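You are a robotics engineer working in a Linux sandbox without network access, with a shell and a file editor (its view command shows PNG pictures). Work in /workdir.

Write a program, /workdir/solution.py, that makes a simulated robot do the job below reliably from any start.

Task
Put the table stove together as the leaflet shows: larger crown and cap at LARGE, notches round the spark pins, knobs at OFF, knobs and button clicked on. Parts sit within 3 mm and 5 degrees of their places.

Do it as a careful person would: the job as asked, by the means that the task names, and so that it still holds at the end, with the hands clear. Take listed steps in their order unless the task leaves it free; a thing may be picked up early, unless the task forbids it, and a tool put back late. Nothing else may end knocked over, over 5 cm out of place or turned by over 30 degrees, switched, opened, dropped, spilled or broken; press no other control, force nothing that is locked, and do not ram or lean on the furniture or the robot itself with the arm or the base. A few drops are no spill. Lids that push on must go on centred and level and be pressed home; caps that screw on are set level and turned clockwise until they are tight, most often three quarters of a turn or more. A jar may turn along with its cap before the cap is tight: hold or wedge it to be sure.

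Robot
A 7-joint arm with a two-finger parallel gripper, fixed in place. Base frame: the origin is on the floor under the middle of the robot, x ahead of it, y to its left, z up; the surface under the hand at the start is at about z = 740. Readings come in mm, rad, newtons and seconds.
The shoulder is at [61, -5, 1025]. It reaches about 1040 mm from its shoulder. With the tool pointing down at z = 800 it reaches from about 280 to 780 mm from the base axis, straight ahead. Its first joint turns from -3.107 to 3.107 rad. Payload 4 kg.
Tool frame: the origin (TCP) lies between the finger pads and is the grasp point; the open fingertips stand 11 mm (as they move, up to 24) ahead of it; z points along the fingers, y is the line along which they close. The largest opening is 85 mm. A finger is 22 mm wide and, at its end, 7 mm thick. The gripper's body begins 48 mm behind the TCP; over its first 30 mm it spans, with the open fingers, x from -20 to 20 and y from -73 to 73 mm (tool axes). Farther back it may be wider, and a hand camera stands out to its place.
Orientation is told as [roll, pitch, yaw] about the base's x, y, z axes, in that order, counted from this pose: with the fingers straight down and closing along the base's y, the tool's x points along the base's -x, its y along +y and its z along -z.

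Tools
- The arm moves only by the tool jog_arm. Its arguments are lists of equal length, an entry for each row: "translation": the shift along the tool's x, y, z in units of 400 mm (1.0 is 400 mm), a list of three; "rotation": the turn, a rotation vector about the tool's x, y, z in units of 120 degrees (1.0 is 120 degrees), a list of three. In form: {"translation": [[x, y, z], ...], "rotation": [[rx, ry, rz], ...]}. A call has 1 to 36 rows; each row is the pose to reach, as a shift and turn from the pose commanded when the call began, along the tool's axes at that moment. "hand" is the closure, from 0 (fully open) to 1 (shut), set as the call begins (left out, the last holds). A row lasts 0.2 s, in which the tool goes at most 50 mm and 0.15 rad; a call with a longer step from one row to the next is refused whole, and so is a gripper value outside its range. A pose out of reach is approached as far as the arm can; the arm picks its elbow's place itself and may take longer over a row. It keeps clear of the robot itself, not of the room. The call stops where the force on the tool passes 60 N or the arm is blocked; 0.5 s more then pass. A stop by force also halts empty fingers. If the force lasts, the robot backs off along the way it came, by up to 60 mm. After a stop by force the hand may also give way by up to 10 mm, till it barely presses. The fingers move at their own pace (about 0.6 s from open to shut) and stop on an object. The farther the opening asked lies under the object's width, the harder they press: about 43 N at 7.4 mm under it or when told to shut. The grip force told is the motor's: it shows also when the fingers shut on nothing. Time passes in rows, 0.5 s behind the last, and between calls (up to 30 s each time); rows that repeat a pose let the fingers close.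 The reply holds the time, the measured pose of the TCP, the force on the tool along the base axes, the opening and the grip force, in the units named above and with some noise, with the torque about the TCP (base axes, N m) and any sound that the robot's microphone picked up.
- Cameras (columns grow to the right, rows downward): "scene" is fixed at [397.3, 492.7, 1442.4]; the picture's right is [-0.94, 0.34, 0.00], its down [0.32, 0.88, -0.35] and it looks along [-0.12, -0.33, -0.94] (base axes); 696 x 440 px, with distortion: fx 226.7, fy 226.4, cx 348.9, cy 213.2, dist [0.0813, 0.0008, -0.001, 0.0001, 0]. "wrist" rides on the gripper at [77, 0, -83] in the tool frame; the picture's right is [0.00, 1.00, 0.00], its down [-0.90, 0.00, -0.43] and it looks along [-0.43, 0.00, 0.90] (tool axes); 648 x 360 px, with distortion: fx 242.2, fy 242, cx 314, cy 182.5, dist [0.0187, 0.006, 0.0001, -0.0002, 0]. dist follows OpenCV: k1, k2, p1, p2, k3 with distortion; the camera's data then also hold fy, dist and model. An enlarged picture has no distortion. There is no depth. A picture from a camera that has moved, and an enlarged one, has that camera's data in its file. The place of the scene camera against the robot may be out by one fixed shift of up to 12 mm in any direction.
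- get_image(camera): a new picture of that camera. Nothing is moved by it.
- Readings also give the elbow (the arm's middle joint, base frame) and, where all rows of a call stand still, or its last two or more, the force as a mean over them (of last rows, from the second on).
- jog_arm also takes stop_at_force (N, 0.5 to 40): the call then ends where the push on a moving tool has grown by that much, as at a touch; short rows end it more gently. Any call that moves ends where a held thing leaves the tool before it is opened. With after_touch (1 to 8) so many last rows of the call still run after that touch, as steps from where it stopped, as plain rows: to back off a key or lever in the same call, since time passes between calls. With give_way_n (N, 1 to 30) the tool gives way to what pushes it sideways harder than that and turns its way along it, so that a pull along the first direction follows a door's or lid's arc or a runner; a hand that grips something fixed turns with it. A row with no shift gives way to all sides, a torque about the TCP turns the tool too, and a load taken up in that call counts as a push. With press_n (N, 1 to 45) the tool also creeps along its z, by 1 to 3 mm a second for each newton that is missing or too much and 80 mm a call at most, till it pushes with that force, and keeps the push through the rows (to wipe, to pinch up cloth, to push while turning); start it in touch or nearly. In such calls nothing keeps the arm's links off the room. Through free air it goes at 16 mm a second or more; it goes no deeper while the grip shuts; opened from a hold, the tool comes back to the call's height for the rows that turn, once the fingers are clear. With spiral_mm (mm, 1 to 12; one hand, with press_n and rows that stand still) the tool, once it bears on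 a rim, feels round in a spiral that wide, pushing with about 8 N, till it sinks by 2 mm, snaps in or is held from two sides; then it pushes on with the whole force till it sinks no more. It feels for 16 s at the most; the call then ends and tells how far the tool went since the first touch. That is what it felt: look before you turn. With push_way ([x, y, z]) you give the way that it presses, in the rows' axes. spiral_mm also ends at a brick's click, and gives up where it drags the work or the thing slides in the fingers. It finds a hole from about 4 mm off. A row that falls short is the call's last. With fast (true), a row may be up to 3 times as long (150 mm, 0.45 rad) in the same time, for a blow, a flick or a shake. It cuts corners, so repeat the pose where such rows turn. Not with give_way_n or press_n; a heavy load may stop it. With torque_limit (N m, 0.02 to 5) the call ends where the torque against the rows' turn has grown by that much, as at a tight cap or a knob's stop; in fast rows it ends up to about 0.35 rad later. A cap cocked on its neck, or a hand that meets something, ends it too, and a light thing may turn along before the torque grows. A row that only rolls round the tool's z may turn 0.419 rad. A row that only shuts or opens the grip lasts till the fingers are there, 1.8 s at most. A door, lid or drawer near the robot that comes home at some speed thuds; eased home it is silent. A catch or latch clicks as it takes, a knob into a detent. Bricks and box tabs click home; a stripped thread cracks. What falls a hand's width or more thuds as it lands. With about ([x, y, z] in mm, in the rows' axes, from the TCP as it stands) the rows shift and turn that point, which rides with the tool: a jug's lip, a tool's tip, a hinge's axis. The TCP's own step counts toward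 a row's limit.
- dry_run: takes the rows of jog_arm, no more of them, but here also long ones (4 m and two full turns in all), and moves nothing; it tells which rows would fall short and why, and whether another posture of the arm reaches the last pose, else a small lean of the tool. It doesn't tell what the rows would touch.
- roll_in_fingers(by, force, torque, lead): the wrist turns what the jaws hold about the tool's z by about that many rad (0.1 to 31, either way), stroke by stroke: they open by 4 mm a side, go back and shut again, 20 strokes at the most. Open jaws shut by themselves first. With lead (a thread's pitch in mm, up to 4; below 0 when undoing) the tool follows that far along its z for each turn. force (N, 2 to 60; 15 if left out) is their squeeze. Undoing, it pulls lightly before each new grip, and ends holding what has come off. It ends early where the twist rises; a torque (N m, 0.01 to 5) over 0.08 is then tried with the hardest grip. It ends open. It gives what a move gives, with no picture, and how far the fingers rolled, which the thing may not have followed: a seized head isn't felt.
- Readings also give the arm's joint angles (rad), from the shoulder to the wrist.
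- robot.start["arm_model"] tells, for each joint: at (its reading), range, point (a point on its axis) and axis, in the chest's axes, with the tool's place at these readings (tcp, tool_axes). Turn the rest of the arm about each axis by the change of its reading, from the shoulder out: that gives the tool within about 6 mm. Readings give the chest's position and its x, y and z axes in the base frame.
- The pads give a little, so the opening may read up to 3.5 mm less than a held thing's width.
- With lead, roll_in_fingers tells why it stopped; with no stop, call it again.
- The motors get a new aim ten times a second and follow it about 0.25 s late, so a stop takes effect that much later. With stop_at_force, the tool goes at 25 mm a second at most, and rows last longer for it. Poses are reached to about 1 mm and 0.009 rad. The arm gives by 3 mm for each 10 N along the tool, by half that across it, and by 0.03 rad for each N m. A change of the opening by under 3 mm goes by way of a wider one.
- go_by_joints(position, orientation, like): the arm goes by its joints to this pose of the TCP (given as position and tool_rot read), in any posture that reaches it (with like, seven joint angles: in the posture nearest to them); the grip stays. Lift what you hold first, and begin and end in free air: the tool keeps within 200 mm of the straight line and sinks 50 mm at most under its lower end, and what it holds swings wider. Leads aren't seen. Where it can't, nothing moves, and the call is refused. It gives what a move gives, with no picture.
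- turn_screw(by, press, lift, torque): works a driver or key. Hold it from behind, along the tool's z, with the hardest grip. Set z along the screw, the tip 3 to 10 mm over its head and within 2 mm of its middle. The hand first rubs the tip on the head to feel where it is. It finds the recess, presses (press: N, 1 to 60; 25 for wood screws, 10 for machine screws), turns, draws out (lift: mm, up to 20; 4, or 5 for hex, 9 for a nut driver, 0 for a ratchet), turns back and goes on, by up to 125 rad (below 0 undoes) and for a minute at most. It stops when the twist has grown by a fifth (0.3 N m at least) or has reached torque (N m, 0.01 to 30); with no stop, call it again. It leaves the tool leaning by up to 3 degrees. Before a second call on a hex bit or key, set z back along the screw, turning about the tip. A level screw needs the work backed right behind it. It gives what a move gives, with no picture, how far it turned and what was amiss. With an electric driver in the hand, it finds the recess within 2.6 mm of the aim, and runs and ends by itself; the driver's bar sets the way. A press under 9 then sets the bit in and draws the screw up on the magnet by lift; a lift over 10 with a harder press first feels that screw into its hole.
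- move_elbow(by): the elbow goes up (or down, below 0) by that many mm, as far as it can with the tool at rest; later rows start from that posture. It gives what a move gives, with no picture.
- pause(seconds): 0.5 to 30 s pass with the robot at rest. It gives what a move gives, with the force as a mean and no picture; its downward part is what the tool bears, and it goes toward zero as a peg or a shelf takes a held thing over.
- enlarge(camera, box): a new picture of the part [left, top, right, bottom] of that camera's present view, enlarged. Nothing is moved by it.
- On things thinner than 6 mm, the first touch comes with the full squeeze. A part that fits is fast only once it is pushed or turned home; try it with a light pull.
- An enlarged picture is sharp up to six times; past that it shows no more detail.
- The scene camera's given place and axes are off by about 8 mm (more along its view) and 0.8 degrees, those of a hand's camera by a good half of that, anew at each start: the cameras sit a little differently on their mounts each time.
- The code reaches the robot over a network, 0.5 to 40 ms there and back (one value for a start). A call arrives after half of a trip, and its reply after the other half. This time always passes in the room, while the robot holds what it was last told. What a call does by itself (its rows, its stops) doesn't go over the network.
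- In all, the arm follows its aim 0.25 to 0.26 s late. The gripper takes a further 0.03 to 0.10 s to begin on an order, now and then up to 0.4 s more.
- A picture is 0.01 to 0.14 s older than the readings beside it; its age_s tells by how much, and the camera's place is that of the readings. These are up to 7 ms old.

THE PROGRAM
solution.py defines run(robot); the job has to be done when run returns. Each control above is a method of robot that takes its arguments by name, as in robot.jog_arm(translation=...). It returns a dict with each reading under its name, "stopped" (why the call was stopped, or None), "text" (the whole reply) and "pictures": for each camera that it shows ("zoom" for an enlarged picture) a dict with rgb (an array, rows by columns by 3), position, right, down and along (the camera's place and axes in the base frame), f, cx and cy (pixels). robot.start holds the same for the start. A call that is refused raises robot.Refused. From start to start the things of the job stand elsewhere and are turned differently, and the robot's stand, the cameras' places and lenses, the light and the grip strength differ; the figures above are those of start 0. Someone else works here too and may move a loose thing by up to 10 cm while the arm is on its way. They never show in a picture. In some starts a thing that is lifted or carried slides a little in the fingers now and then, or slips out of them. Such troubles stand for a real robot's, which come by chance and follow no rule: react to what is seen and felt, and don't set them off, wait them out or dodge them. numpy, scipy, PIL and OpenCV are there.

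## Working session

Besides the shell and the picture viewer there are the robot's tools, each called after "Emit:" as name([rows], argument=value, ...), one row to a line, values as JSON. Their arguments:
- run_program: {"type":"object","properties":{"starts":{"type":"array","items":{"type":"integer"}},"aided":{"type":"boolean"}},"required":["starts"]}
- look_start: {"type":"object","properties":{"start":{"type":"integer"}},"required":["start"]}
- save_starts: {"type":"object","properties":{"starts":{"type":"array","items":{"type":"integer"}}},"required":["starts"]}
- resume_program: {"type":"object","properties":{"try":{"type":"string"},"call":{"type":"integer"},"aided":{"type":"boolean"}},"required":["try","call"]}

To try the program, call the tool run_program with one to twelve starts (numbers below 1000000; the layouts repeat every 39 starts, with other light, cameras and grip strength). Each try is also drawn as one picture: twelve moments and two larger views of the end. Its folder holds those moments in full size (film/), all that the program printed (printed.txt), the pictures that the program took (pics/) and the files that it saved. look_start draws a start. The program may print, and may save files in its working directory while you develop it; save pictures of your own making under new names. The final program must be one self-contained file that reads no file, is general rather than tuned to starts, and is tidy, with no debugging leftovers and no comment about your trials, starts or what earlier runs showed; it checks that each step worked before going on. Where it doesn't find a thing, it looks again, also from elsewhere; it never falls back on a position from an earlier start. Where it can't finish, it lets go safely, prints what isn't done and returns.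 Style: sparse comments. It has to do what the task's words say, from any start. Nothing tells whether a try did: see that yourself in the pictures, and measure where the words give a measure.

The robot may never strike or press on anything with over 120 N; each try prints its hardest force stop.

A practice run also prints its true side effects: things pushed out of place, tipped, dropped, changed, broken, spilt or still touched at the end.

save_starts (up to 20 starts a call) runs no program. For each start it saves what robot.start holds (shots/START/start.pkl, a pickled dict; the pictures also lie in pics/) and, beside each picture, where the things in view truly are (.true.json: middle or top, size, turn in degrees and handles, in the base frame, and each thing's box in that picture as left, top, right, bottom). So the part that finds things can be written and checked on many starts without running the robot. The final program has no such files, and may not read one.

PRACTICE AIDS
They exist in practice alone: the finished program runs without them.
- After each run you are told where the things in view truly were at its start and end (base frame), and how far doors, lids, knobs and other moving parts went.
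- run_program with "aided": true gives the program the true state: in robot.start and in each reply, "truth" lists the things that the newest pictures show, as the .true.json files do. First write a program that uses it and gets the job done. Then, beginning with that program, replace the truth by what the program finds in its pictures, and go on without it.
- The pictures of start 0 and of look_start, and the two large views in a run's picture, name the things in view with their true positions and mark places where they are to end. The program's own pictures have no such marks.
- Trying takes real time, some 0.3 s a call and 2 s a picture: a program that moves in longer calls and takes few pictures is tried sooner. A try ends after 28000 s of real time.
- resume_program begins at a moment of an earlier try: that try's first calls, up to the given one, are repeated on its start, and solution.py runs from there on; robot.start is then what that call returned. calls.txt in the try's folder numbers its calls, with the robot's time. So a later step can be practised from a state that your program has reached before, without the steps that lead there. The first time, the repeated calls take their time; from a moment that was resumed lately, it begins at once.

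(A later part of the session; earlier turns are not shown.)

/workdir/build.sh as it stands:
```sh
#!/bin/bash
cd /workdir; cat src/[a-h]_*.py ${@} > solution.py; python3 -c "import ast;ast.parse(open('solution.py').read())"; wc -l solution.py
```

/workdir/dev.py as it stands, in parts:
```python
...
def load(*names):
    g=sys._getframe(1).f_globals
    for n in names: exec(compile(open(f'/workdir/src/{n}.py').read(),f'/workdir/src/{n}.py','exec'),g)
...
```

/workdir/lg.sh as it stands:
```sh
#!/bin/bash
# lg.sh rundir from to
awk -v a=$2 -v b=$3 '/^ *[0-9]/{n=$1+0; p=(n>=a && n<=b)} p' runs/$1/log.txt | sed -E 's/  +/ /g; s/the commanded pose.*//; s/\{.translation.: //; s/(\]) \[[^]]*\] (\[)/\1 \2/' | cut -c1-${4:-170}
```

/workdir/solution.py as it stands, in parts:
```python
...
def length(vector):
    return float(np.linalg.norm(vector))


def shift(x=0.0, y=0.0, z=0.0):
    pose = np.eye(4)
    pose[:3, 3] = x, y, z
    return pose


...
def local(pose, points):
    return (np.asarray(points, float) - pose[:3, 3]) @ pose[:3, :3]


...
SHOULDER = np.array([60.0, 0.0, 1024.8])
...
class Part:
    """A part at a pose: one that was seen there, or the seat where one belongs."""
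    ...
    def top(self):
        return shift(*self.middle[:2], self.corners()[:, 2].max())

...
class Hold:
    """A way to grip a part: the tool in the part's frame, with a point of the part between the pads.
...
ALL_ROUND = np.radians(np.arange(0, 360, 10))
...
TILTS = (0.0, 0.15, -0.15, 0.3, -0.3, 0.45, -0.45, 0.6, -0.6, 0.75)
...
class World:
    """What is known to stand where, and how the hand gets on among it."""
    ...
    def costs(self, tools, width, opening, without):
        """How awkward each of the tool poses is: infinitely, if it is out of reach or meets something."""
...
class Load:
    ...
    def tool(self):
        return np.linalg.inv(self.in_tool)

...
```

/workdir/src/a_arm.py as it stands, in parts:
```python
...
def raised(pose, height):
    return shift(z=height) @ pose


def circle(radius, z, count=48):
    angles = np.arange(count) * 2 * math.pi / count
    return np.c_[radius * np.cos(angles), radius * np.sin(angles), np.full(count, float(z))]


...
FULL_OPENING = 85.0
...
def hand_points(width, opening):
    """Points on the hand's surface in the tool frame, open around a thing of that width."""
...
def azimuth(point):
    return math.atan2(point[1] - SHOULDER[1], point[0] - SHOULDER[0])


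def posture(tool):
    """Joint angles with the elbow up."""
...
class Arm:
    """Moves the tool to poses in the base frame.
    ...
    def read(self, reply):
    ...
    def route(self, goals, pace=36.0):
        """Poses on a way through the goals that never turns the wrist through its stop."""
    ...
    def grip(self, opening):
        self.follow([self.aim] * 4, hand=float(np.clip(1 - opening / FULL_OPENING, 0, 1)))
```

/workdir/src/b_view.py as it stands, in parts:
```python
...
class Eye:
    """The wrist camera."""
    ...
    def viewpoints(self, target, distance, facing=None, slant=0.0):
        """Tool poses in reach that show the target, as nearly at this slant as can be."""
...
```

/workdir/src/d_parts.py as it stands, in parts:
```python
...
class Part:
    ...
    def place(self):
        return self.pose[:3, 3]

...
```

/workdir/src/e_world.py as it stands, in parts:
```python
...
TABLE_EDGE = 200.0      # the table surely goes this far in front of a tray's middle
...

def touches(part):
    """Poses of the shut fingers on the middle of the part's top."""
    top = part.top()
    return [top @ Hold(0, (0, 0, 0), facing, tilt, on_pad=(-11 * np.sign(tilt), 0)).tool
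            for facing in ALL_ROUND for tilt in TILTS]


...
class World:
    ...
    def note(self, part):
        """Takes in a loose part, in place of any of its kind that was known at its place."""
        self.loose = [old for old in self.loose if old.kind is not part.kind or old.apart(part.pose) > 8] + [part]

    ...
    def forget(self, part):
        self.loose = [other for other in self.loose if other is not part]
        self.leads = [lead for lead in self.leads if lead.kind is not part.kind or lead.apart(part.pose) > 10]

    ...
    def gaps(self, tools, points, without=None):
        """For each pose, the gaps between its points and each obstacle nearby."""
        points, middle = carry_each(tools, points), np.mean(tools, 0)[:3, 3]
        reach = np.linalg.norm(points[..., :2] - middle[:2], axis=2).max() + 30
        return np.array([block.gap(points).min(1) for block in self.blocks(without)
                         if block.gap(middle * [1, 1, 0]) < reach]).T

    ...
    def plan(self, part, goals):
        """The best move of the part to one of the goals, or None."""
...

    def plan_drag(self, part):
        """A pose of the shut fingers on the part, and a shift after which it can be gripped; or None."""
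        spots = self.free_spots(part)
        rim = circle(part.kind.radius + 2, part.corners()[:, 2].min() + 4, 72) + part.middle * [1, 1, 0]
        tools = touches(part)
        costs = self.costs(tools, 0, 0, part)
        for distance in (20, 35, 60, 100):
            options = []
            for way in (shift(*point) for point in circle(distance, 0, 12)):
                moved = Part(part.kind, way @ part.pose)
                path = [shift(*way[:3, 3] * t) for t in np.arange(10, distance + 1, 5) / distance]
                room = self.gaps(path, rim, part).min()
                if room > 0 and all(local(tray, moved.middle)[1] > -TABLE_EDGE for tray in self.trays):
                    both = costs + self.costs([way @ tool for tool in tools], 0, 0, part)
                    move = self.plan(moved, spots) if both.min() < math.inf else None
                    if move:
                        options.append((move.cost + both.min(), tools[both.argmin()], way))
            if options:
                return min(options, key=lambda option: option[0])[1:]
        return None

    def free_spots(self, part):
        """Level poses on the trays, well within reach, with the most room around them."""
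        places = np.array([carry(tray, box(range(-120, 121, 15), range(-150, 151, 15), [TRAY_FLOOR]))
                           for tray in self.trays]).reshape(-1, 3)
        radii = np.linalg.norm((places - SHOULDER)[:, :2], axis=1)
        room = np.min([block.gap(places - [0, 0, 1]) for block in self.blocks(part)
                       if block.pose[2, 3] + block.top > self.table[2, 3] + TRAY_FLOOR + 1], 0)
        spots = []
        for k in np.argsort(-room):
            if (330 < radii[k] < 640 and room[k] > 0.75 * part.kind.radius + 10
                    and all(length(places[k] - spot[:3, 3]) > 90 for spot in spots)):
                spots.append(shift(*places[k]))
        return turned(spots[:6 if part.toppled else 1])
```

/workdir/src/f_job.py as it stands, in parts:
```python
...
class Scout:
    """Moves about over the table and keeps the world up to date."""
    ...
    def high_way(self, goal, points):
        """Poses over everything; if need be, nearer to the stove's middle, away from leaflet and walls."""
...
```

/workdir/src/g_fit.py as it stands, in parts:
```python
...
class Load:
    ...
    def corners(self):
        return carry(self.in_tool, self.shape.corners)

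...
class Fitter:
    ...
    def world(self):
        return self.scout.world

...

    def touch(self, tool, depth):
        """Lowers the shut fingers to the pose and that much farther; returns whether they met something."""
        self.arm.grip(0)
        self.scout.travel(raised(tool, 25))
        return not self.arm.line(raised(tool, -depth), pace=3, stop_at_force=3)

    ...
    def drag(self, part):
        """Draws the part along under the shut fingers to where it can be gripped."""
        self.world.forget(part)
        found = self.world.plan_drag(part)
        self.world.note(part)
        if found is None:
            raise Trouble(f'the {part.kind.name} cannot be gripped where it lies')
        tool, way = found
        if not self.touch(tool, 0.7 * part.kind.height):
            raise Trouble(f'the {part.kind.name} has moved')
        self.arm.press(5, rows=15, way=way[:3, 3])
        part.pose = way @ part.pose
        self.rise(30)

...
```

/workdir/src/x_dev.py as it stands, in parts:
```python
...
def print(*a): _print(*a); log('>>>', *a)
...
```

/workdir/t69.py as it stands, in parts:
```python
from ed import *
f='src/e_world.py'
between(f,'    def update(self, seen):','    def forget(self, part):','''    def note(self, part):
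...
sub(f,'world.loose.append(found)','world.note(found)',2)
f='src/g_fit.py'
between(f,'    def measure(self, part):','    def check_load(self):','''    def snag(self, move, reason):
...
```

```bash
cd /workdir && cmp solution.py old/solution_048.py && echo same; cat > t83.py <<'E'
from t81 import *
def hardcases():
    for n,stove,trays,leaflet,loose,filled,name,pose in pickle.load(open('hard.pkl','rb')):
        w=World(stove,-1); w.trays=trays; w.leaflet=leaflet; w.loose=[Part(K[k],p) for k,p in loose]; w.filled=[w.seats[i] for i in filled]
        yield n,w,Part(K[name],pose)
def tools_for(q,opening,tilts):
    sides=(1,-1) if opening else (0,)
    return [q.top()@Hold(opening,(0,0,0),f,t,on_pad=(-11*np.sign(t),0)).tool@shift(y=s*(opening/2+3.5)) for f in ALL_ROUND for t in tilts for s in sides]
if __name__=='__main__':
    from collections import Counter
    c=Counter()
    for k,(n,w,q) in enumerate(hardcases()):
        r=[]
        for o,tilts in ((0,TILTS),(0,TILTS+(0.9,1.05)),(85,TILTS),(85,TILTS+(0.9,1.05))):
            r.append(int((w.costs(tools_for(q,o,tilts),o,o,q)<math.inf).sum()))
        c[tuple(x>0 for x in r)]+=1
        if r[0]==0: print(k,n,q.kind.name,'r %.0f'%length((q.place-SHOULDER)[:2]),'leaflet',local(w.leaflet,q.place)[:2].round(),r)
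    print(c)
E
OMP_NUM_THREADS=1 timeout 570 python3 t83.py
```

```text
same
0 216 large crown r 867 leaflet [-280.   41.] [0, 1, 7, 9]
1 0 large crown r 796 leaflet [-252.   36.] [0, 4, 15, 18]
64 15 large crown r 848 leaflet [-257.   14.] [0, 0, 9, 10]
66 15 large crown r 849 leaflet [-265.   11.] [0, 1, 14, 15]
67 15 large crown r 863 leaflet [-267.   26.] [0, 2, 9, 11]
68 15 large crown r 851 leaflet [-263.   15.] [0, 1, 11, 13]
69 15 large crown r 868 leaflet [-254.   35.] [0, 0, 3, 5]
70 15 large crown r 851 leaflet [-255.   18.] [0, 0, 7, 8]
71 15 large crown r 862 leaflet [-257.   28.] [0, 0, 5, 7]
72 15 large crown r 857 leaflet [-258.   23.] [0, 0, 6, 8]
74 15 large crown r 874 leaflet [-265.   38.] [0, 2, 6, 9]
75 20 small crown r 828 leaflet [251.  52.] [0, 2, 8, 11]
76 20 small crown r 813 leaflet [254.  35.] [0, 2, 12, 15]
77 20 small crown r 807 leaflet [252.  29.] [0, 2, 12, 15]
79 20 small crown r 815 leaflet [254.  37.] [0, 2, 13, 16]
81 21 large crown r 838 leaflet [-254.   25.] [0, 0, 7, 9]
82 21 large crown r 859 leaflet [-266.   42.] [0, 1, 7, 10]
83 21 large crown r 842 leaflet [-270.   21.] [0, 2, 11, 13]
86 21 large crown r 844 leaflet [-264.   26.] [0, 0, 9, 11]
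87 21 large crown r 848 leaflet [-263.   32.] [0, 0, 8, 10]
88 21 large crown r 866 leaflet [-281.   43.] [0, 3, 8, 10]
89 21 large crown r 831 leaflet [-257.   15.] [0, 0, 8, 9]
90 21 large crown r 863 leaflet [-274.   43.] [0, 2, 9, 11]
95 22 large crown r 920 leaflet [-273.  -28.] [0, 2, 2, 4]
96 22 large crown r 935 leaflet [-304.  -29.] [0, 1, 2, 8]
99 26 large crown r 883 leaflet [-251.   17.] [0, 0, 2, 4]
100 26 large crown r 888 leaflet [-265.   18.] [0, 1, 5, 7]
101 26 large crown r 883 leaflet [-264.   13.] [0, 2, 5, 7]
103 26 large crown r 889 leaflet [-273.   16.] [0, 1, 7, 9]
104 26 large crown r 880 leaflet [-255.   12.] [0, 1, 3, 6]
118 28 large crown r 788 leaflet [-255.   19.] [0, 4, 20, 23]
Counter({(True, True, True, True): 119, (False, True, True, True): 21, (False, False, True, True): 10, (True, True, False, True): 1})
```

```bash
cd /workdir && python3 - <<'E'
def rep(f,a,b):
    s=open(f).read(); assert s.count(a)==1,(f,a,s.count(a)); open(f,'w').write(s.replace(a,b))
rep('src/e_world.py','''def touches(part):
    """Poses of the shut fingers on the middle of the part's top."""
    top = part.top()
    return [top @ Hold(0, (0, 0, 0), facing, tilt, on_pad=(-11 * np.sign(tilt), 0)).tool
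            for facing in ALL_ROUND for tilt in TILTS]
''','''def touches(part, opening=0.0):
    """Poses of the shut fingers, or of one finger of the open hand, on the middle of the part's top."""
    top, finger = part.top(), opening / 2 + 3.5
    tilts, sides = (TILTS + (0.9,), (finger, -finger)) if opening else (TILTS, (0,))
    return [top @ Hold(opening, (0, 0, 0), facing, tilt, on_pad=(-11 * np.sign(tilt), 0)).tool @ shift(y=side)
            for facing in ALL_ROUND for tilt in tilts for side in sides]
''')
rep('src/e_world.py','''    def plan_drag(self, part):
        """A pose of the shut fingers on the part, and a shift after which it can be gripped; or None."""
        spots = self.free_spots(part)
        rim = circle(part.kind.radius + 2, part.corners()[:, 2].min() + 4, 72) + part.middle * [1, 1, 0]
        tools = touches(part)
        costs = self.costs(tools, 0, 0, part)
        for distance in (20, 35, 60, 100):
''','''    def plan_drag(self, part, opening):
        """A pose of the fingers on the part, and a shift after which it can be gripped; or None."""
        def costs(tools, way):
            dip = 0.3 * part.kind.height if opening else 0.0       # room under the idle finger
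            return self.costs([raised(way @ tool, -dip) for tool in tools], opening, opening, part)

        spots, tools = self.free_spots(part), touches(part, opening)
        rim = circle(part.kind.radius + 2, part.corners()[:, 2].min() + 4, 72) + part.middle * [1, 1, 0]
        tools = [tool for tool, cost in zip(tools, costs(tools, shift())) if cost < math.inf]
        for distance in (20, 35, 60, 100) if tools else ():
''')
rep('src/e_world.py','''                    both = costs + self.costs([way @ tool for tool in tools], 0, 0, part)
                    move = self.plan(moved, spots) if both.min() < math.inf else None
                    if move:
                        options.append((move.cost + both.min(), tools[both.argmin()], way))
''','''                    along = sum(costs(tools, row) for row in (shift(), path[len(path) // 2], way))
                    move = self.plan(moved, spots) if along.min() < math.inf else None
                    if move:
                        options.append((move.cost + along.min(), tools[along.argmin()], way))
''')
rep('src/g_fit.py','''    def touch(self, tool, depth):
        """Lowers the shut fingers to the pose and that much farther; returns whether they met something."""
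        self.arm.grip(0)
''','''    def touch(self, tool, depth, opening=0.0):
        """Lowers the fingers to the pose and that much farther; returns whether they met something."""
        self.arm.grip(opening)
''')
rep('src/g_fit.py','''        """Draws the part along under the shut fingers to where it can be gripped."""
        self.world.forget(part)
        found = self.world.plan_drag(part)
        self.world.note(part)
''','''        """Draws the part along under the fingers to where it can be gripped."""
        self.world.forget(part)
        for opening in (0.0, FULL_OPENING):     # one finger of the open hand gets closer to a tall thing
            found = self.world.plan_drag(part, opening)
            if found:
                break
        self.world.note(part)
''')
rep('src/g_fit.py','''        if not self.touch(tool, 0.7 * part.kind.height):''','''        if not self.touch(tool, 0.7 * part.kind.height, opening):''')
E
cat > t84.py <<'E'
from t83 import *
from collections import Counter
load('f_job')
c=Counter(); part_=int(sys.argv[1])
for k,(n,w,q) in enumerate(hardcases()):
    if k%2!=part_: continue
    t0=time.time()
    for o in (0.,85.):
        f=w.plan_drag(q,o)
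        if f: break
    c[o if f else None]+=1
    if not f: print(k,n,'FAIL',q.place[:2].round(),local(w.leaflet,q.place)[:2].round(),flush=True); continue
    tool,way=f
    arm=Arm.__new__(Arm); sc=Scout.__new__(Scout); sc.arm=arm; sc.world=w; sc.eye=Eye.__new__(Eye); arm.opening=o
    w.loose.append(q); hand=hand_points(o,o)
    vp=next((t for extra,more in itertools.product((0,60),(0,.6,-.6,1.2,-1.2)) for t in sc.eye.viewpoints(q.place,200+q.kind.radius+extra,azimuth(q.place)+more,0.) if w.gaps([t],hand).min()>25),None)
    if vp is None: print(k,'no view'); continue
    arm.aim=vp; arm.joints=posture(vp); goal=raised(tool,25)
    rows=arm.route(sc.high_way(goal,hand)+[goal]); room=w.gaps(rows,hand).min()
    g=w.gaps([tool],hand,q).min()
    if o or room<3: print(k,n,o,'tilt %.2f'%math.acos(-tool[2,2]),'way',way[:2,3].round(),'gap %.0f room %.0f'%(g,room),'%.0fs'%(time.time()-t0),flush=True)
print(c)
E
(OMP_NUM_THREADS=1 timeout 560 python3 t84.py 0 > o0.txt 2>&1 & OMP_NUM_THREADS=1 timeout 560 python3 t84.py 1 > o1.txt 2>&1; wait); cat o0.txt o1.txt; sed -n '/^class Eye/,$p' src/b_view.py
```

```text
0 216 85.0 tilt 0.60 way [ 0. 20.] gap 16 room 15 2s
2 0 0.0 tilt 0.75 way [-10.  17.] gap 2 room 2 1s
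64 15 85.0 tilt 0.60 way [-17.  10.] gap 10 room 10 1s
66 15 85.0 tilt 0.45 way [-17.  10.] gap 9 room 9 2s
68 15 85.0 tilt 0.60 way [-17.  10.] gap 16 room 16 2s
70 15 85.0 tilt 0.60 way [-20.   0.] gap 10 room 10 1s
72 15 85.0 tilt 0.60 way [-17.  10.] gap 10 room 10 2s
74 15 85.0 tilt 0.60 way [-20.   0.] gap 11 room 11 2s
76 20 85.0 tilt 0.45 way [ -0. -20.] gap 9 room 8 1s
78 20 0.0 tilt 0.75 way [ -0. -20.] gap 1 room 1 1s
82 21 85.0 tilt 0.60 way [ 0. 35.] gap 9 room 9 2s
86 21 85.0 tilt 0.60 way [-30.  52.] gap 13 room 13 3s
88 21 85.0 tilt 0.60 way [ 0. 20.] gap 18 room 18 2s
90 21 85.0 tilt 0.60 way [ 0. 35.] gap 11 room 11 2s
96 22 85.0 tilt 0.75 way [-20.   0.] gap 34 room 34 1s
100 26 85.0 tilt 0.75 way [-17.  10.] gap 17 room 17 1s
104 26 85.0 tilt 0.75 way [-17.  10.] gap 11 room 11 1s
106 26 0.0 tilt 0.75 way [ 18. -30.] gap 1 room 1 1s
118 28 85.0 tilt 0.45 way [ 0. 20.] gap 10 room 10 2s
144 36 0.0 tilt 0.75 way [ 10. -17.] gap 2 room 2 1s
Counter({0.0: 60, 85.0: 16})
1 0 85.0 tilt 0.75 way [ 0. 20.] gap 13 room 13 2s
41 8 0.0 tilt 0.75 way [ 0. 35.] gap 2 room 2 4s
65 15 0.0 tilt 0.75 way [-20.   0.] gap 1 room 1 1s
67 15 85.0 tilt 0.60 way [-10.  17.] gap 13 room 13 2s
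69 15 85.0 tilt 0.75 way [-17.  10.] gap 10 room 10 1s
71 15 85.0 tilt 0.60 way [-17.  10.] gap 10 room 10 1s
75 20 85.0 tilt 0.75 way [ 10. -17.] gap 9 room 8 1s
77 20 85.0 tilt 0.75 way [ 10. -17.] gap 13 room 13 2s
79 20 85.0 tilt 0.60 way [ 10. -17.] gap 10 room 9 1s
81 21 85.0 tilt 0.90 way [ 0. 60.] gap 10 room 10 3s
83 21 85.0 tilt 0.45 way [ 0. 20.] gap 9 room 8 2s
85 21 0.0 tilt 0.75 way [-52.  30.] gap 1 room 1 1s
87 21 85.0 tilt 0.75 way [ 0. 35.] gap 18 room 18 2s
89 21 85.0 tilt 0.60 way [-30.  52.] gap 12 room 12 3s
95 22 85.0 tilt 0.75 way [-20.   0.] gap 9 room 9 1s
99 26 85.0 tilt 0.75 way [-35.   0.] gap 7 room 7 1s
101 26 85.0 tilt 0.60 way [-17.  10.] gap 9 room 9 1s
103 26 85.0 tilt 0.60 way [-20.   0.] gap 12 room 12 1s
113 26 0.0 tilt 0.75 way [ -0. -60.] gap 3 room 3 1s
117 28 0.0 tilt 0.75 way [ 0. 20.] gap 2 room 2 2s
143 36 0.0 tilt 0.75 way [ 10. -17.] gap 2 room 2 1s
Counter({0.0: 60, 85.0: 15})
class Eye:
    """The wrist camera."""
    RAY = 0.17      # the line of sight that is used, off the tool's z: clear of the fingers

    def __init__(self, arm):
        self.arm = arm
        self.mount = np.zeros(6)
        picture = arm.robot.get_image(camera='wrist')['pictures']['wrist']
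        self.wide = View(picture, self.mount, arm.pose, arm.opening)
        self.in_tool = np.linalg.inv(arm.pose) @ self.wide.given

    def picture(self, points=None, margin=10.0):
        """A new picture, enlarged around the points if there are any."""
        if points is None:
            picture = self.arm.robot.get_image(camera='wrist')['pictures']['wrist']
        else:
            camera = self.arm.pose @ self.in_tool @ step(self.mount)
            pixels = self.wide.project(points, camera)
            border = margin * self.wide.focal[0] / length(points.mean(0) - camera[:3, 3])
            size = np.clip(np.ptp(pixels, axis=0) + 2 * border, self.wide.size / 6, self.wide.size)
            corner = np.clip((pixels.min(0) + pixels.max(0) - size) / 2, 0, self.wide.size - size)
            frame = [int(value) for value in np.r_[corner, corner + size]]
            picture = self.arm.robot.enlarge(camera='wrist', box=frame)['pictures']['zoom']
        given = View(picture, self.mount, self.arm.pose, self.arm.opening).given
        return View(picture, self.mount, given @ np.linalg.inv(self.in_tool), self.arm.opening)

    def viewpoints(self, target, distance, facing=None, slant=0.0):
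        """Tool poses in reach that show the target, as nearly at this slant as can be."""
        facing = azimuth(target) if facing is None else facing
        for extra in sorted(np.arange(-0.8, 0.81, 0.08), key=abs):
            tool = turn(z=facing) @ DOWN @ turn(y=self.RAY + slant + extra)
            ray = np.array([-math.sin(self.RAY), 0, math.cos(self.RAY)])
            tool[:3, 3] = target - carry(tool, CAMERA + distance * ray)
            if reachable(tool, bend=0.42):
                yield tool
```

```bash
cd /workdir && python3 - <<'E'
s=open('src/e_world.py').read()
a=s.index('    def plan_drag('); b=s.index('    def free_spots(')
s=s[:a]+'''    def drag_costs(self, part, opening, tools, ways):
        """How awkward each pose is on all of these shifts. The open hand needs room under its idle finger."""
        dip, extra = (0.3 * part.kind.height, 15) if opening else (0, 0)
        return extra + sum(self.costs([raised(way @ tool, -dip) for tool in tools], opening, opening, part)
                           for way in ways)

    def plan_drag(self, part):
        """An opening, a pose of the fingers on the part, and a shift after which it can be gripped; or None."""
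        spots, hands = self.free_spots(part), {}
        rim = circle(part.kind.radius + 2, part.corners()[:, 2].min() + 4, 72) + part.middle * [1, 1, 0]
        for opening in (0.0, FULL_OPENING):     # one finger of the open hand gets closer to a tall thing
            tools = touches(part, opening)
            hands[opening] = [tools[k] for k in np.argsort(self.drag_costs(part, opening, tools, [shift()]))[:100]]
        for distance in (20, 35, 60, 100):
            options = []
            for way in (shift(*point) for point in circle(distance, 0, 12)):
                moved = Part(part.kind, way @ part.pose)
                path = [shift(*way[:3, 3] * t) for t in np.arange(10, distance + 1, 5) / distance]
                on_table = all(local(tray, moved.middle)[1] > -TABLE_EDGE for tray in self.trays)
                move = self.plan(moved, spots) if on_table and self.gaps(path, rim, part).min() > 0 else None
                for opening, tools in hands.items() if move else ():
                    costs = self.drag_costs(part, opening, tools, [shift(), path[len(path) // 2], way])
                    if costs.min() < math.inf:
                        options.append((move.cost + costs.min(), opening, tools[costs.argmin()], way))
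            if options:
                return min(options, key=lambda option: option[0])[1:]
        return None

'''+s[b:]
open('src/e_world.py','w').write(s)
def rep(f,a,b):
    s=open(f).read(); assert s.count(a)==1,(f,a,s.count(a)); open(f,'w').write(s.replace(a,b))
rep('src/g_fit.py','''        for opening in (0.0, FULL_OPENING):     # one finger of the open hand gets closer to a tall thing
            found = self.world.plan_drag(part, opening)
            if found:
                break
''','''        found = self.world.plan_drag(part)
''')
rep('src/g_fit.py','''        tool, way = found
''','''        opening, tool, way = found
''')
rep('t84.py','''    for o in (0.,85.):
        f=w.plan_drag(q,o)
        if f: break
''','''    f=w.plan_drag(q); o=f and f[0]
''')
rep('t84.py','tool,way=f','_,tool,way=f')
rep('t84.py','if o or room<3:','if room<6 or time.time()-t0>8:')
E
(OMP_NUM_THREADS=1 timeout 560 python3 t84.py 0 > o0.txt 2>&1 & OMP_NUM_THREADS=1 timeout 560 python3 t84.py 1 > o1.txt 2>&1; wait); cat o0.txt o1.txt; ./build.sh src/x_dev.py
```

```text
28 6 0.0 tilt 0.60 way [ -0. -60.] gap 6 room 6 2s
Counter({0.0: 49, 85.0: 27})
93 22 0.0 tilt 0.75 way [-35.   0.] gap 6 room 6 1s
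Counter({0.0: 49, 85.0: 26})
2091 solution.py
```

Emit:
run_program(starts=[216], aided=true)

```text
start 216: the program ran to its end; ended at 463 s after 338 calls; force stops 0; side effects: none; picture: runs/050_start216/film.png
truly, at the start (base frame, mm): table stove middle [460.0, 130.0, 780.0], turned -90.0 degrees; drip pan middle [361.0, 529.0, 751.0], turned -21.0 degrees; large notched crown middle [733.0, 439.0, 750.0], turned 59.0 degrees; large flame cap middle [574.0, 434.0, 750.0], turned 104.0 degrees; square pan support middle [541.0, 577.0, 767.0], turned -90.0 degrees; knob bezel middle [405.0, 420.0, 753.0], turned -90.0 degrees; drip pan middle [352.0, -333.0, 751.0], turned -90.0 degrees; small notched crown middle [658.0, -131.0, 750.0], turned 87.0 degrees; small flame cap middle [473.0, -137.0, 750.0], turned -169.0 degrees; square pan support middle [548.0, -301.0, 767.0], turned 84.0 degrees; knob bezel middle [397.0, -153.0, 753.0], turned -90.0 degrees; pointer knob middle [337.0, 420.0, 756.0], turned -120.0 degrees; pointer knob middle [301.0, -159.0, 756.0], turned 112.0 degrees; spark button middle [375.0, -208.0, 751.0], turned 47.0 degrees
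truly, at the end (base frame, mm): table stove middle [460.0, 130.0, 780.0], turned -90.0 degrees; drip pan middle [480.0, 240.0, 802.0], turned -64.0 degrees; large notched crown middle [480.0, 240.0, 813.0], turned 180.0 degrees; large flame cap middle [480.0, 241.0, 825.0], turned 73.0 degrees; square pan support middle [480.0, 240.0, 818.0], turned -90.0 degrees; knob bezel middle [352.0, 240.0, 797.0], turned -141.0 degrees; drip pan middle [480.0, 21.0, 802.0], turned 51.0 degrees; small notched crown middle [480.0, 21.0, 813.0], turned 180.0 degrees; small flame cap middle [479.0, 21.0, 825.0], turned -77.0 degrees; square pan support middle [480.0, 21.0, 818.0], turned 90.0 degrees; knob bezel middle [354.0, 21.0, 797.0], turned 0.0 degrees; pointer knob middle [353.0, 240.0, 813.0], turned -90.0 degrees; pointer knob middle [353.0, 20.0, 813.0], turned -90.0 degrees; spark button middle [353.0, 130.0, 805.0], turned 101.0 degrees; stove leaflet middle [773.0, 140.0, 873.0], turned -91.0 degrees
The stove is put together.
```

```bash
cd /workdir && sed -n 36,68p runs/049_start216/calls.txt | tr '\n' ';'; echo; ls runs/049_start216/film; grep -n "jog" runs/050_start216/log.txt | head -0; ./lg.sh 050_start216 40 66 150
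```

```text
36 48.3 s enlarge;37 48.3 s enlarge;38 50.5 s jog_arm;39 50.5 s get_image;40 52.6 s enlarge;41 52.6 s enlarge;42 58.0 s jog_arm;43 58.0 s enlarge;44 59.8 s jog_arm;45 61.6 s jog_arm;46 61.6 s enlarge;47 62.6 s jog_arm;48 65.1 s jog_arm;49 66.6 s jog_arm;50 66.6 s enlarge;51 67.6 s jog_arm;52 68.6 s jog_arm;53 71.4 s jog_arm;54 72.3 s jog_arm;55 72.3 s enlarge;56 73.3 s jog_arm;57 76.3 s jog_arm;58 78.3 s jog_arm;59 79.4 s jog_arm;60 79.4 s enlarge;61 82.7 s jog_arm;62 84.0 s jog_arm;63 84.0 s enlarge;64 85.4 s jog_arm;65 87.8 s jog_arm;66 87.9 s enlarge;67 88.8 s jog_arm;68 91.4 s jog_arm;
00_0s.png
01_19s.png
02_38s.png
03_53s.png
04_71s.png
05_91s.png
06_111s.png
07_134s.png
08_163s.png
09_185s.png
10_220s.png
11_251s.png
40 recognise<examine large crown score 0.98 sight 1.00 swell 0.2 [ 0.1 0.2 0.4 0.1 -0. -0.4] [732.8 439.4 739.7] lean 0.1 TRUE d=[-0.2 0.4 -0.3] yaw -
 41 jog 8} [330. 476.9 905.7] [-0.1 -0.2 0.4] 85.0 0.1 
42 recognise<examine drip pan score 1.00 sight 1.00 swell -0.1 [ 0. -0. -0. 0.1 0. -0.1] [361.1 529.6 745.2] lean 0.2 TRUE d=[0.1 0.6 1.2] yaw -0 tilt
 43 jog 4, 'hand': 0.8} [330.2 476.9 905.5] [-0.3 -0.3 -0.1] 16.9 0.0 
 44 jog 6} [396.6 483.9 826.2] [ 0.6 -0.2 -0.5] 16.9 0.1 
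45 measure<approach drip pan score 0.99 sight 1.00 swell -0.2 [-0.1 0. 0. -0.3 -0.1 -0. ] [361. 529.7 745.2] lean 0.2 TRUE d=[0. 0.7 1.2] yaw 0 tilt 0
45 measure<approach drip pan score 0.99 sight 0.93 swell -0.3 [ 0. 0. 0. 0. 0. -0.] [361. 529.7 745.2] lean 0.2 TRUE d=[0. 0.7 1.2] yaw 0 tilt 0
45 measure<approach drip pan score 0.97 sight 0.93 swell -0.1 [-0.1 0. 0.9 0. 0. -0. ] [360.9 529.7 744.9] lean 0.0 TRUE d=[-0.1 0.7 0.9] yaw 0 tilt 0
 46 jog 2} [397.1 485.5 820.9] [-1. 0.3 0.3] 16.9 0.0 
 47 jog 10, 'stop_at_force': 4} [399.2 486.5 775.5] [ 0.1 0.5 -0.1] 16.9 0.1 
 48 jog 4, 'hand': 1.0} [399.3 486.5 775.3] [ 0.3 -0.8 -0.6] 4.3 37.5 
49 pick<fill drip pan score 0.90 sight 0.75 swell -0.4 [ 2.5 -0.8 0.3 -0.2 0.2 -0. ] [362.6 531.2 745. ] lean 0.3 TRUE d=[0.6 0.3 1. ] yaw 0 tilt 0
49 pick<fill drip pan score 0.89 sight 0.75 swell -0.4 [ 0. -0. 0.2 -0.1 -0. 0. ] [362.7 531.2 745.1] lean 0.3 TRUE d=[0.7 0.2 1.1] yaw -0 tilt 0
49 pick<fill drip pan score 0.89 sight 0.75 swell -0.4 [ 0. -0.1 0.2 -0.1 -0. 0. ] [362.7 531.2 745.1] lean 0.3 TRUE d=[0.7 0.2 1.1] yaw -0 tilt 0
49 pick<fill drip pan score 0.89 sight 0.75 swell -0.4 [ 0. -0. 0.2 -0.1 -0. 0. ] [362.7 531.2 745.1] lean 0.3 TRUE d=[0.7 0.2 1.1] yaw -0 tilt 0
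 50 jog 3} [399.6 486.5 804.9] [-0.6 -0.4 -0.5] 4.3 37.6 
low way [61, 61, 61, 61, 61, 65, 69, 14, 14, 18, 34, 40, 40, 40, 40, 40] gap 26.0
 51 jog 2} [398.6 485.8 834.5] [-0.6 -0.4 -1. ] 4.3 37.4 
 52 jog 11} [479.7 184.6 866.2] [ 0.2 0.5 -1.3] 4.3 37.7 
 53 jog 2} [478. 184.6 858.6] [ 0.9 -0.3 -1.3] 4.3 38.1 
54 check_load<g drip pan score 0.82 sight 0.76 swell -0.4 [ 0. 0. 0.1 -0.5 -0. -0. ] [479.1 242.6 828. ] lean 0.5 TRUE d=[0.1 0.7 0.9] yaw -0 tilt 0
54 check_load<g drip pan score 0.82 sight 0.76 swell -0.4 [ 0. 0. 0.1 -0.5 -0. -0. ] [479.1 242.6 828. ] lean 0.5 TRUE d=[0.1 0.7 1. ] yaw -0 tilt 0
54 check_load<g drip pan score 0.83 sight 0.76 swell -0.4 [ 0. 0. 0. -0.5 -0. -0. ] [479.1 242.6 827.9] lean 0.5 TRUE d=[0.1 0.7 0.9] yaw -0 tilt 0
slide drip pan [-0. 0. 0. 0. 0. 0.] 4.3
 55 jog 2} [478.6 184. 854.3] [ 0.1 0.3 -1. ] 4.3 38.4 
 56 jog 11, 'stop_at_force': 6} [479.4 182.7 826. ] [ 0. -0.5 -0.4] 4.3 37.4 stopped in row 11: the force on the tool changed by as much 
down drip pan [ 1. -0.2 1.1 0. 0.1 0. ] True [ 0. -0.5 -0.4]
home drip pan True [ 1. -0.2 1.1 0. 0.1 0. ] []
 57 jog 4, 'hand': 0.8} [479.4 182.7 826. ] [-0.7 0. 0.2] 17.0 0.0 
 58 jog 3} [479.4 183.3 870.1] [-1.1 -0.8 0.4] 17.0 0.0 
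59 looks_seated<is_seated drip pan score 0.74 sight 0.93 swell -0.1 [ 0.1 0.6 0.9 0. -0. 0. ] [480.5 240.5 795.9] lean 0.0 TRUE d=[0.5 0.5 0.9] yaw 0 
seated drip pan
 60 jog 12} [ 342.4 -194.2 903.9] [ 0.2 0.6 -0.4] 17.0 0.0 
 61 jog 4} [ 313.3 -286. 909.5] [-0.8 0. -1.1] 17.0 0.0 
62 recognise<examine drip pan score 0.92 sight 1.00 swell -0.1 [ 0. 0. -0. -0.1 0.1 -0.1] [ 352.4 -332.6 745.3] lean 1.0 TRUE d=[0.5 0.5 1.3] yaw -0 t
 63 jog 4, 'hand': 0.8} [ 313.5 -285.7 909.8] [ 0.1 0.4 -0.7] 17.0 0.1 
 64 jog 10} [ 407.6 -342. 826. ] [-0.1 -0.1 1.1] 17.0 0.2 
65 measure<approach drip pan score 0.83 sight 1.00 swell -0.1 [ 0.1 -0.6 -0.4 0.7 -0.6 -0. ] [ 352.6 -333.2 745. ] lean 0.2 TRUE d=[ 0.5 -0.2 1. ] yaw
65 measure<approach drip pan score 0.79 sight 0.91 swell -0.3 [-0. 0. 0. 0. 0. -0.] [ 352.5 -333.1 745. ] lean 0.2 TRUE d=[ 0.5 -0.1 1. ] yaw -0 tilt 
65 measure<approach drip pan score 0.77 sight 0.91 swell -0.2 [-0.1 0.1 0.7 0. 0. -0. ] [ 352.4 -333.1 744.7] lean 0.0 TRUE d=[ 0.4 -0.1 0.7] yaw -0 t
 66 jog 2} [ 408.5 -342.7 820.8] [-0.4 -0.8 -0.4] 17.0 0.0 
```

Emit:
resume_program(try="049_start216", call=47, aided=false)

```text
start 216: the program ran to its end; ended at 576 s after 367 calls; force stops 0; side effects: none; picture: runs/051_start216/film.png
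truly, at the start (base frame, mm): table stove middle [460.0, 130.0, 780.0], turned -90.0 degrees; drip pan middle [361.0, 529.0, 751.0], turned -21.0 degrees; large notched crown middle [733.0, 439.0, 750.0], turned 59.0 degrees; large flame cap middle [574.0, 434.0, 750.0], turned 104.0 degrees; square pan support middle [541.0, 577.0, 767.0], turned -90.0 degrees; knob bezel middle [405.0, 420.0, 753.0], turned -90.0 degrees; drip pan middle [352.0, -333.0, 751.0], turned -90.0 degrees; small notched crown middle [658.0, -131.0, 750.0], turned 87.0 degrees; small flame cap middle [473.0, -137.0, 750.0], turned -169.0 degrees; square pan support middle [548.0, -301.0, 767.0], turned 84.0 degrees; knob bezel middle [397.0, -153.0, 753.0], turned -90.0 degrees; pointer knob middle [337.0, 420.0, 756.0], turned -120.0 degrees; pointer knob middle [301.0, -159.0, 756.0], turned 112.0 degrees; spark button middle [375.0, -208.0, 751.0], turned 47.0 degrees
truly, at the end (base frame, mm): table stove middle [460.0, 130.0, 780.0], turned -90.0 degrees; drip pan middle [479.0, 241.0, 802.0], turned -63.0 degrees; large notched crown middle [480.0, 240.0, 813.0], turned 180.0 degrees; large flame cap middle [480.0, 240.0, 825.0], turned 74.0 degrees; square pan support middle [480.0, 240.0, 818.0], turned -90.0 degrees; knob bezel middle [353.0, 241.0, 797.0], turned -99.0 degrees; drip pan middle [480.0, 20.0, 802.0], turned 50.0 degrees; small notched crown middle [480.0, 21.0, 813.0], turned 180.0 degrees; small flame cap middle [480.0, 21.0, 825.0], turned -77.0 degrees; square pan support middle [480.0, 21.0, 818.0], turned 90.0 degrees; knob bezel middle [352.0, 20.0, 797.0], turned -2.0 degrees; pointer knob middle [353.0, 240.0, 813.0], turned -90.0 degrees; pointer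 knob middle [353.0, 20.0, 813.0], turned -91.0 degrees; spark button middle [353.0, 130.0, 805.0], turned 115.0 degrees; stove leaflet middle [773.0, 140.0, 873.0], turned -91.0 degrees
Trying again: the large crown is not between the fingers.
The stove is put together.
```

```bash
cd /workdir; grep -nE ">>>" runs/051_start216/log.txt | head -20; grep -nE "large crown|>>>" runs/051_start216/log.txt | cut -c1-170 | head -40
```

```text
104:>>> Trying again: the large crown is not between the fingers.
108:>>> search large crown level
116:>>> dragged large crown [818.77 439.75 740.12]
132:>>> high way 114
149:>>> untwist 124
520:>>> The stove is put together.
26:40 recognise<examine large crown score 0.98 sight 1.00 swell 0.2 [ 0.   0.3  0.6  0.1  0.1 -0.4] [732.9 439.5 739.9] lean 0.1 
93:83 recognise<examine large crown score 1.00 sight 1.00 swell 0.1 [ 0.1  0.1  0.4  0.3 -0.2  0. ] [732.9 439.3 739.8] lean 0.1 
96:86 measure<approach large crown score 0.99 sight 1.00 swell 0.2 [-0.   0.1  0.2  0.  -0.1 -0. ] [732.8 439.3 740. ] lean 0.1 
97:86 measure<approach large crown score 0.98 sight 1.00 swell 0.2 [ 0. -0.  0.  0. -0. -0.] [732.8 439.3 740. ] lean 0.1 
98:86 measure<approach large crown score 0.99 sight 1.00 swell 0.2 [ 0.  -0.  -0.1 -0.  -0.  -0. ] [732.8 439.3 740.1] lean 0.0 
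102:90 pick<fill large crown score 0.02 sight 0.65 swell 0.0 [-0.1 -0.3  0.   0.  -0.   0.9] [732.2 439.2 740.1] lean 0.0 
104:>>> Trying again: the large crown is not between the fingers.
107:96 recognise<examine large crown score 0.98 sight 1.00 swell 0.2 [-0.   0.1  0.5  0.  -0.1  0.1] [818.8 419.7 739.6] lean 0.1 
108:>>> search large crown level
110:99 recognise<examine large crown score 0.98 sight 1.00 swell 0.2 [-0.   0.2  0.6  0.3 -0.1  0. ] [818.8 419.7 740.1] lean 0.2 
116:>>> dragged large crown [818.77 439.75 740.12]
118:106 recognise<examine large crown score 0.98 sight 1.00 swell 0.2 [-0.1  0.2  0.5  0.2 -0.  -0.2] [817.8 439.1 740.1] lean 0.1 
121:109 measure<approach large crown score 0.96 sight 1.00 swell 0.2 [ 0.2 -0.2 -0.  -0.  -0.  -0. ] [818.1 439.1 740. ] lean 0.1 
122:109 measure<approach large crown score 0.95 sight 1.00 swell 0.2 [ 0. -0.  0.  0. -0. -0.] [818.1 439.1 740. ] lean 0.1 
123:109 measure<approach large crown score 0.95 sight 1.00 swell 0.2 [-0.  -0.  -0.1 -0.  -0.  -0. ] [818.1 439.1 740.1] lean 0.0 
127:113 pick<fill large crown score 0.98 sight 0.79 swell 0.2 [0.8 0.7 0.  0.3 0.  0.4] [818.2 440.3 740. ] lean 0.3 
128:113 pick<fill large crown score 0.98 sight 0.79 swell 0.2 [ 0.   0.   0.   0.1 -0.  -0. ] [818.2 440.3 740. ] lean 0.4 
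129:113 pick<fill large crown score 0.98 sight 0.79 swell 0.2 [ 0.   0.   0.   0.1 -0.1 -0. ] [818.2 440.3 740. ] lean 0.4 
130:113 pick<fill large crown score 0.98 sight 0.79 swell 0.2 [ 0.   0.   0.   0.1 -0.  -0. ] [818.2 440.3 740. ] lean 0.5 
132:>>> high way 114
134:116 check_load<g large crown score 0.98 sight 0.79 swell 0.2 [-0.1  0.  -0.1  0.  -0.  -0. ] [481.  239.8 836.6] lean 0.3 
135:116 check_load<g large crown score 0.98 sight 0.79 swell 0.2 [-0.1  0.  -0.1  0.  -0.  -0. ] [481.  239.8 836.6] lean 0.3 
136:116 check_load<g large crown score 0.98 sight 0.79 swell 0.2 [-0.1  0.  -0.1  0.  -0.  -0. ] [481.  239.8 836.6] lean 0.3 
137:slide large crown [-0.  0.  0.  0.  0. -0.] 57.5
140:down large crown [ 0.7 -0.6  0.3  0.1  0.1  0. ] True [ 0.1 -0.4  0.5]
141:home large crown True [ 0.7 -0.6  0.3  0.1  0.1  0. ] []
144:121 looks_seated<is_seated large crown score 0.95 sight 1.00 swell 0.2 [ 0.4 -0.2 -0.2  0.1 -0.  -0. ] [479.6 240.6 802.9] lean 0.1 
145:seated large crown
149:>>> untwist 124
520:>>> The stove is put together.
```

View /workdir/runs/051_start216/film.png

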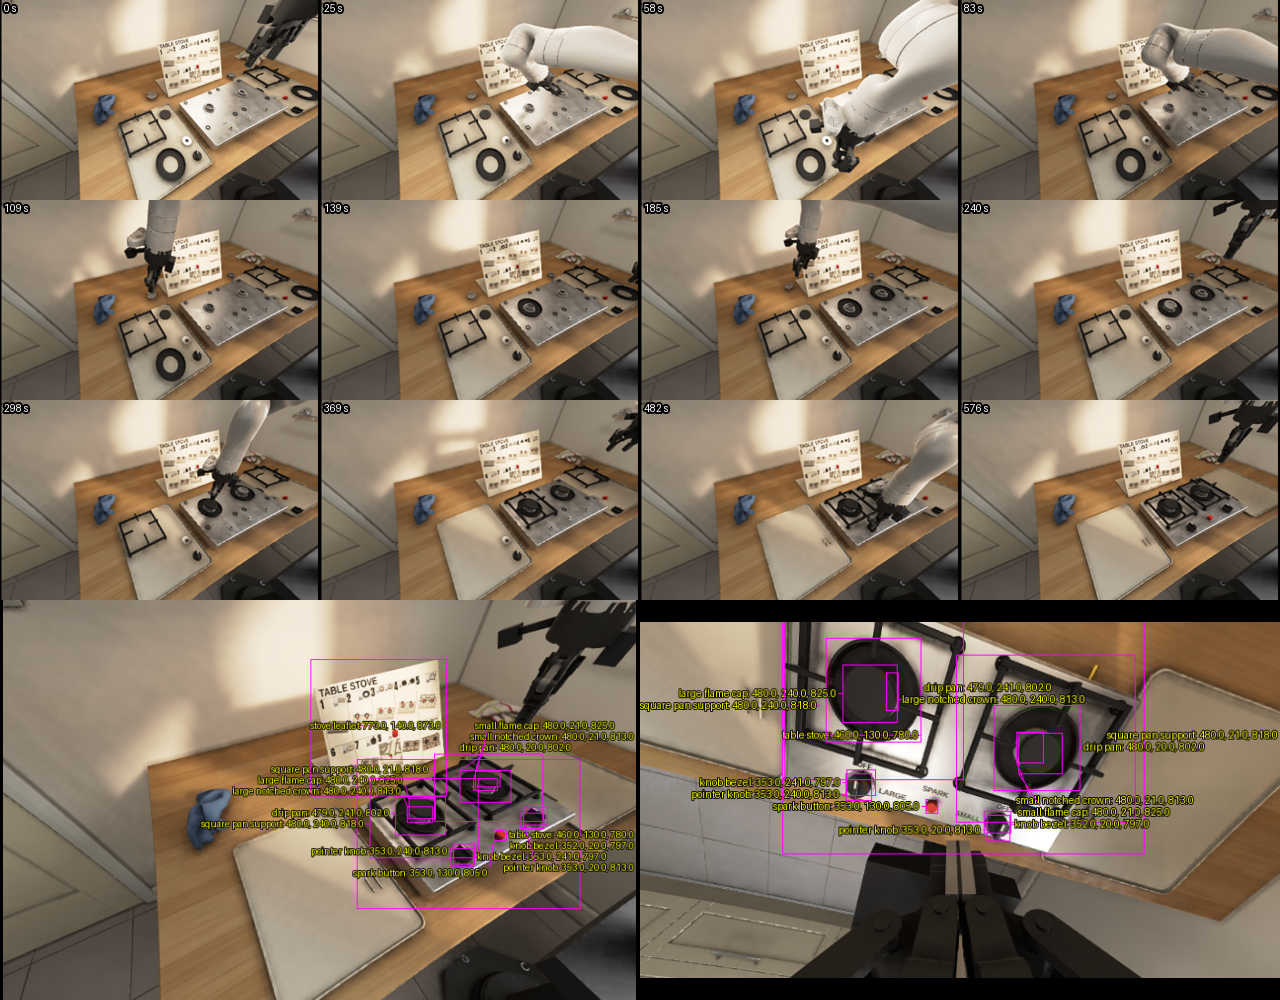

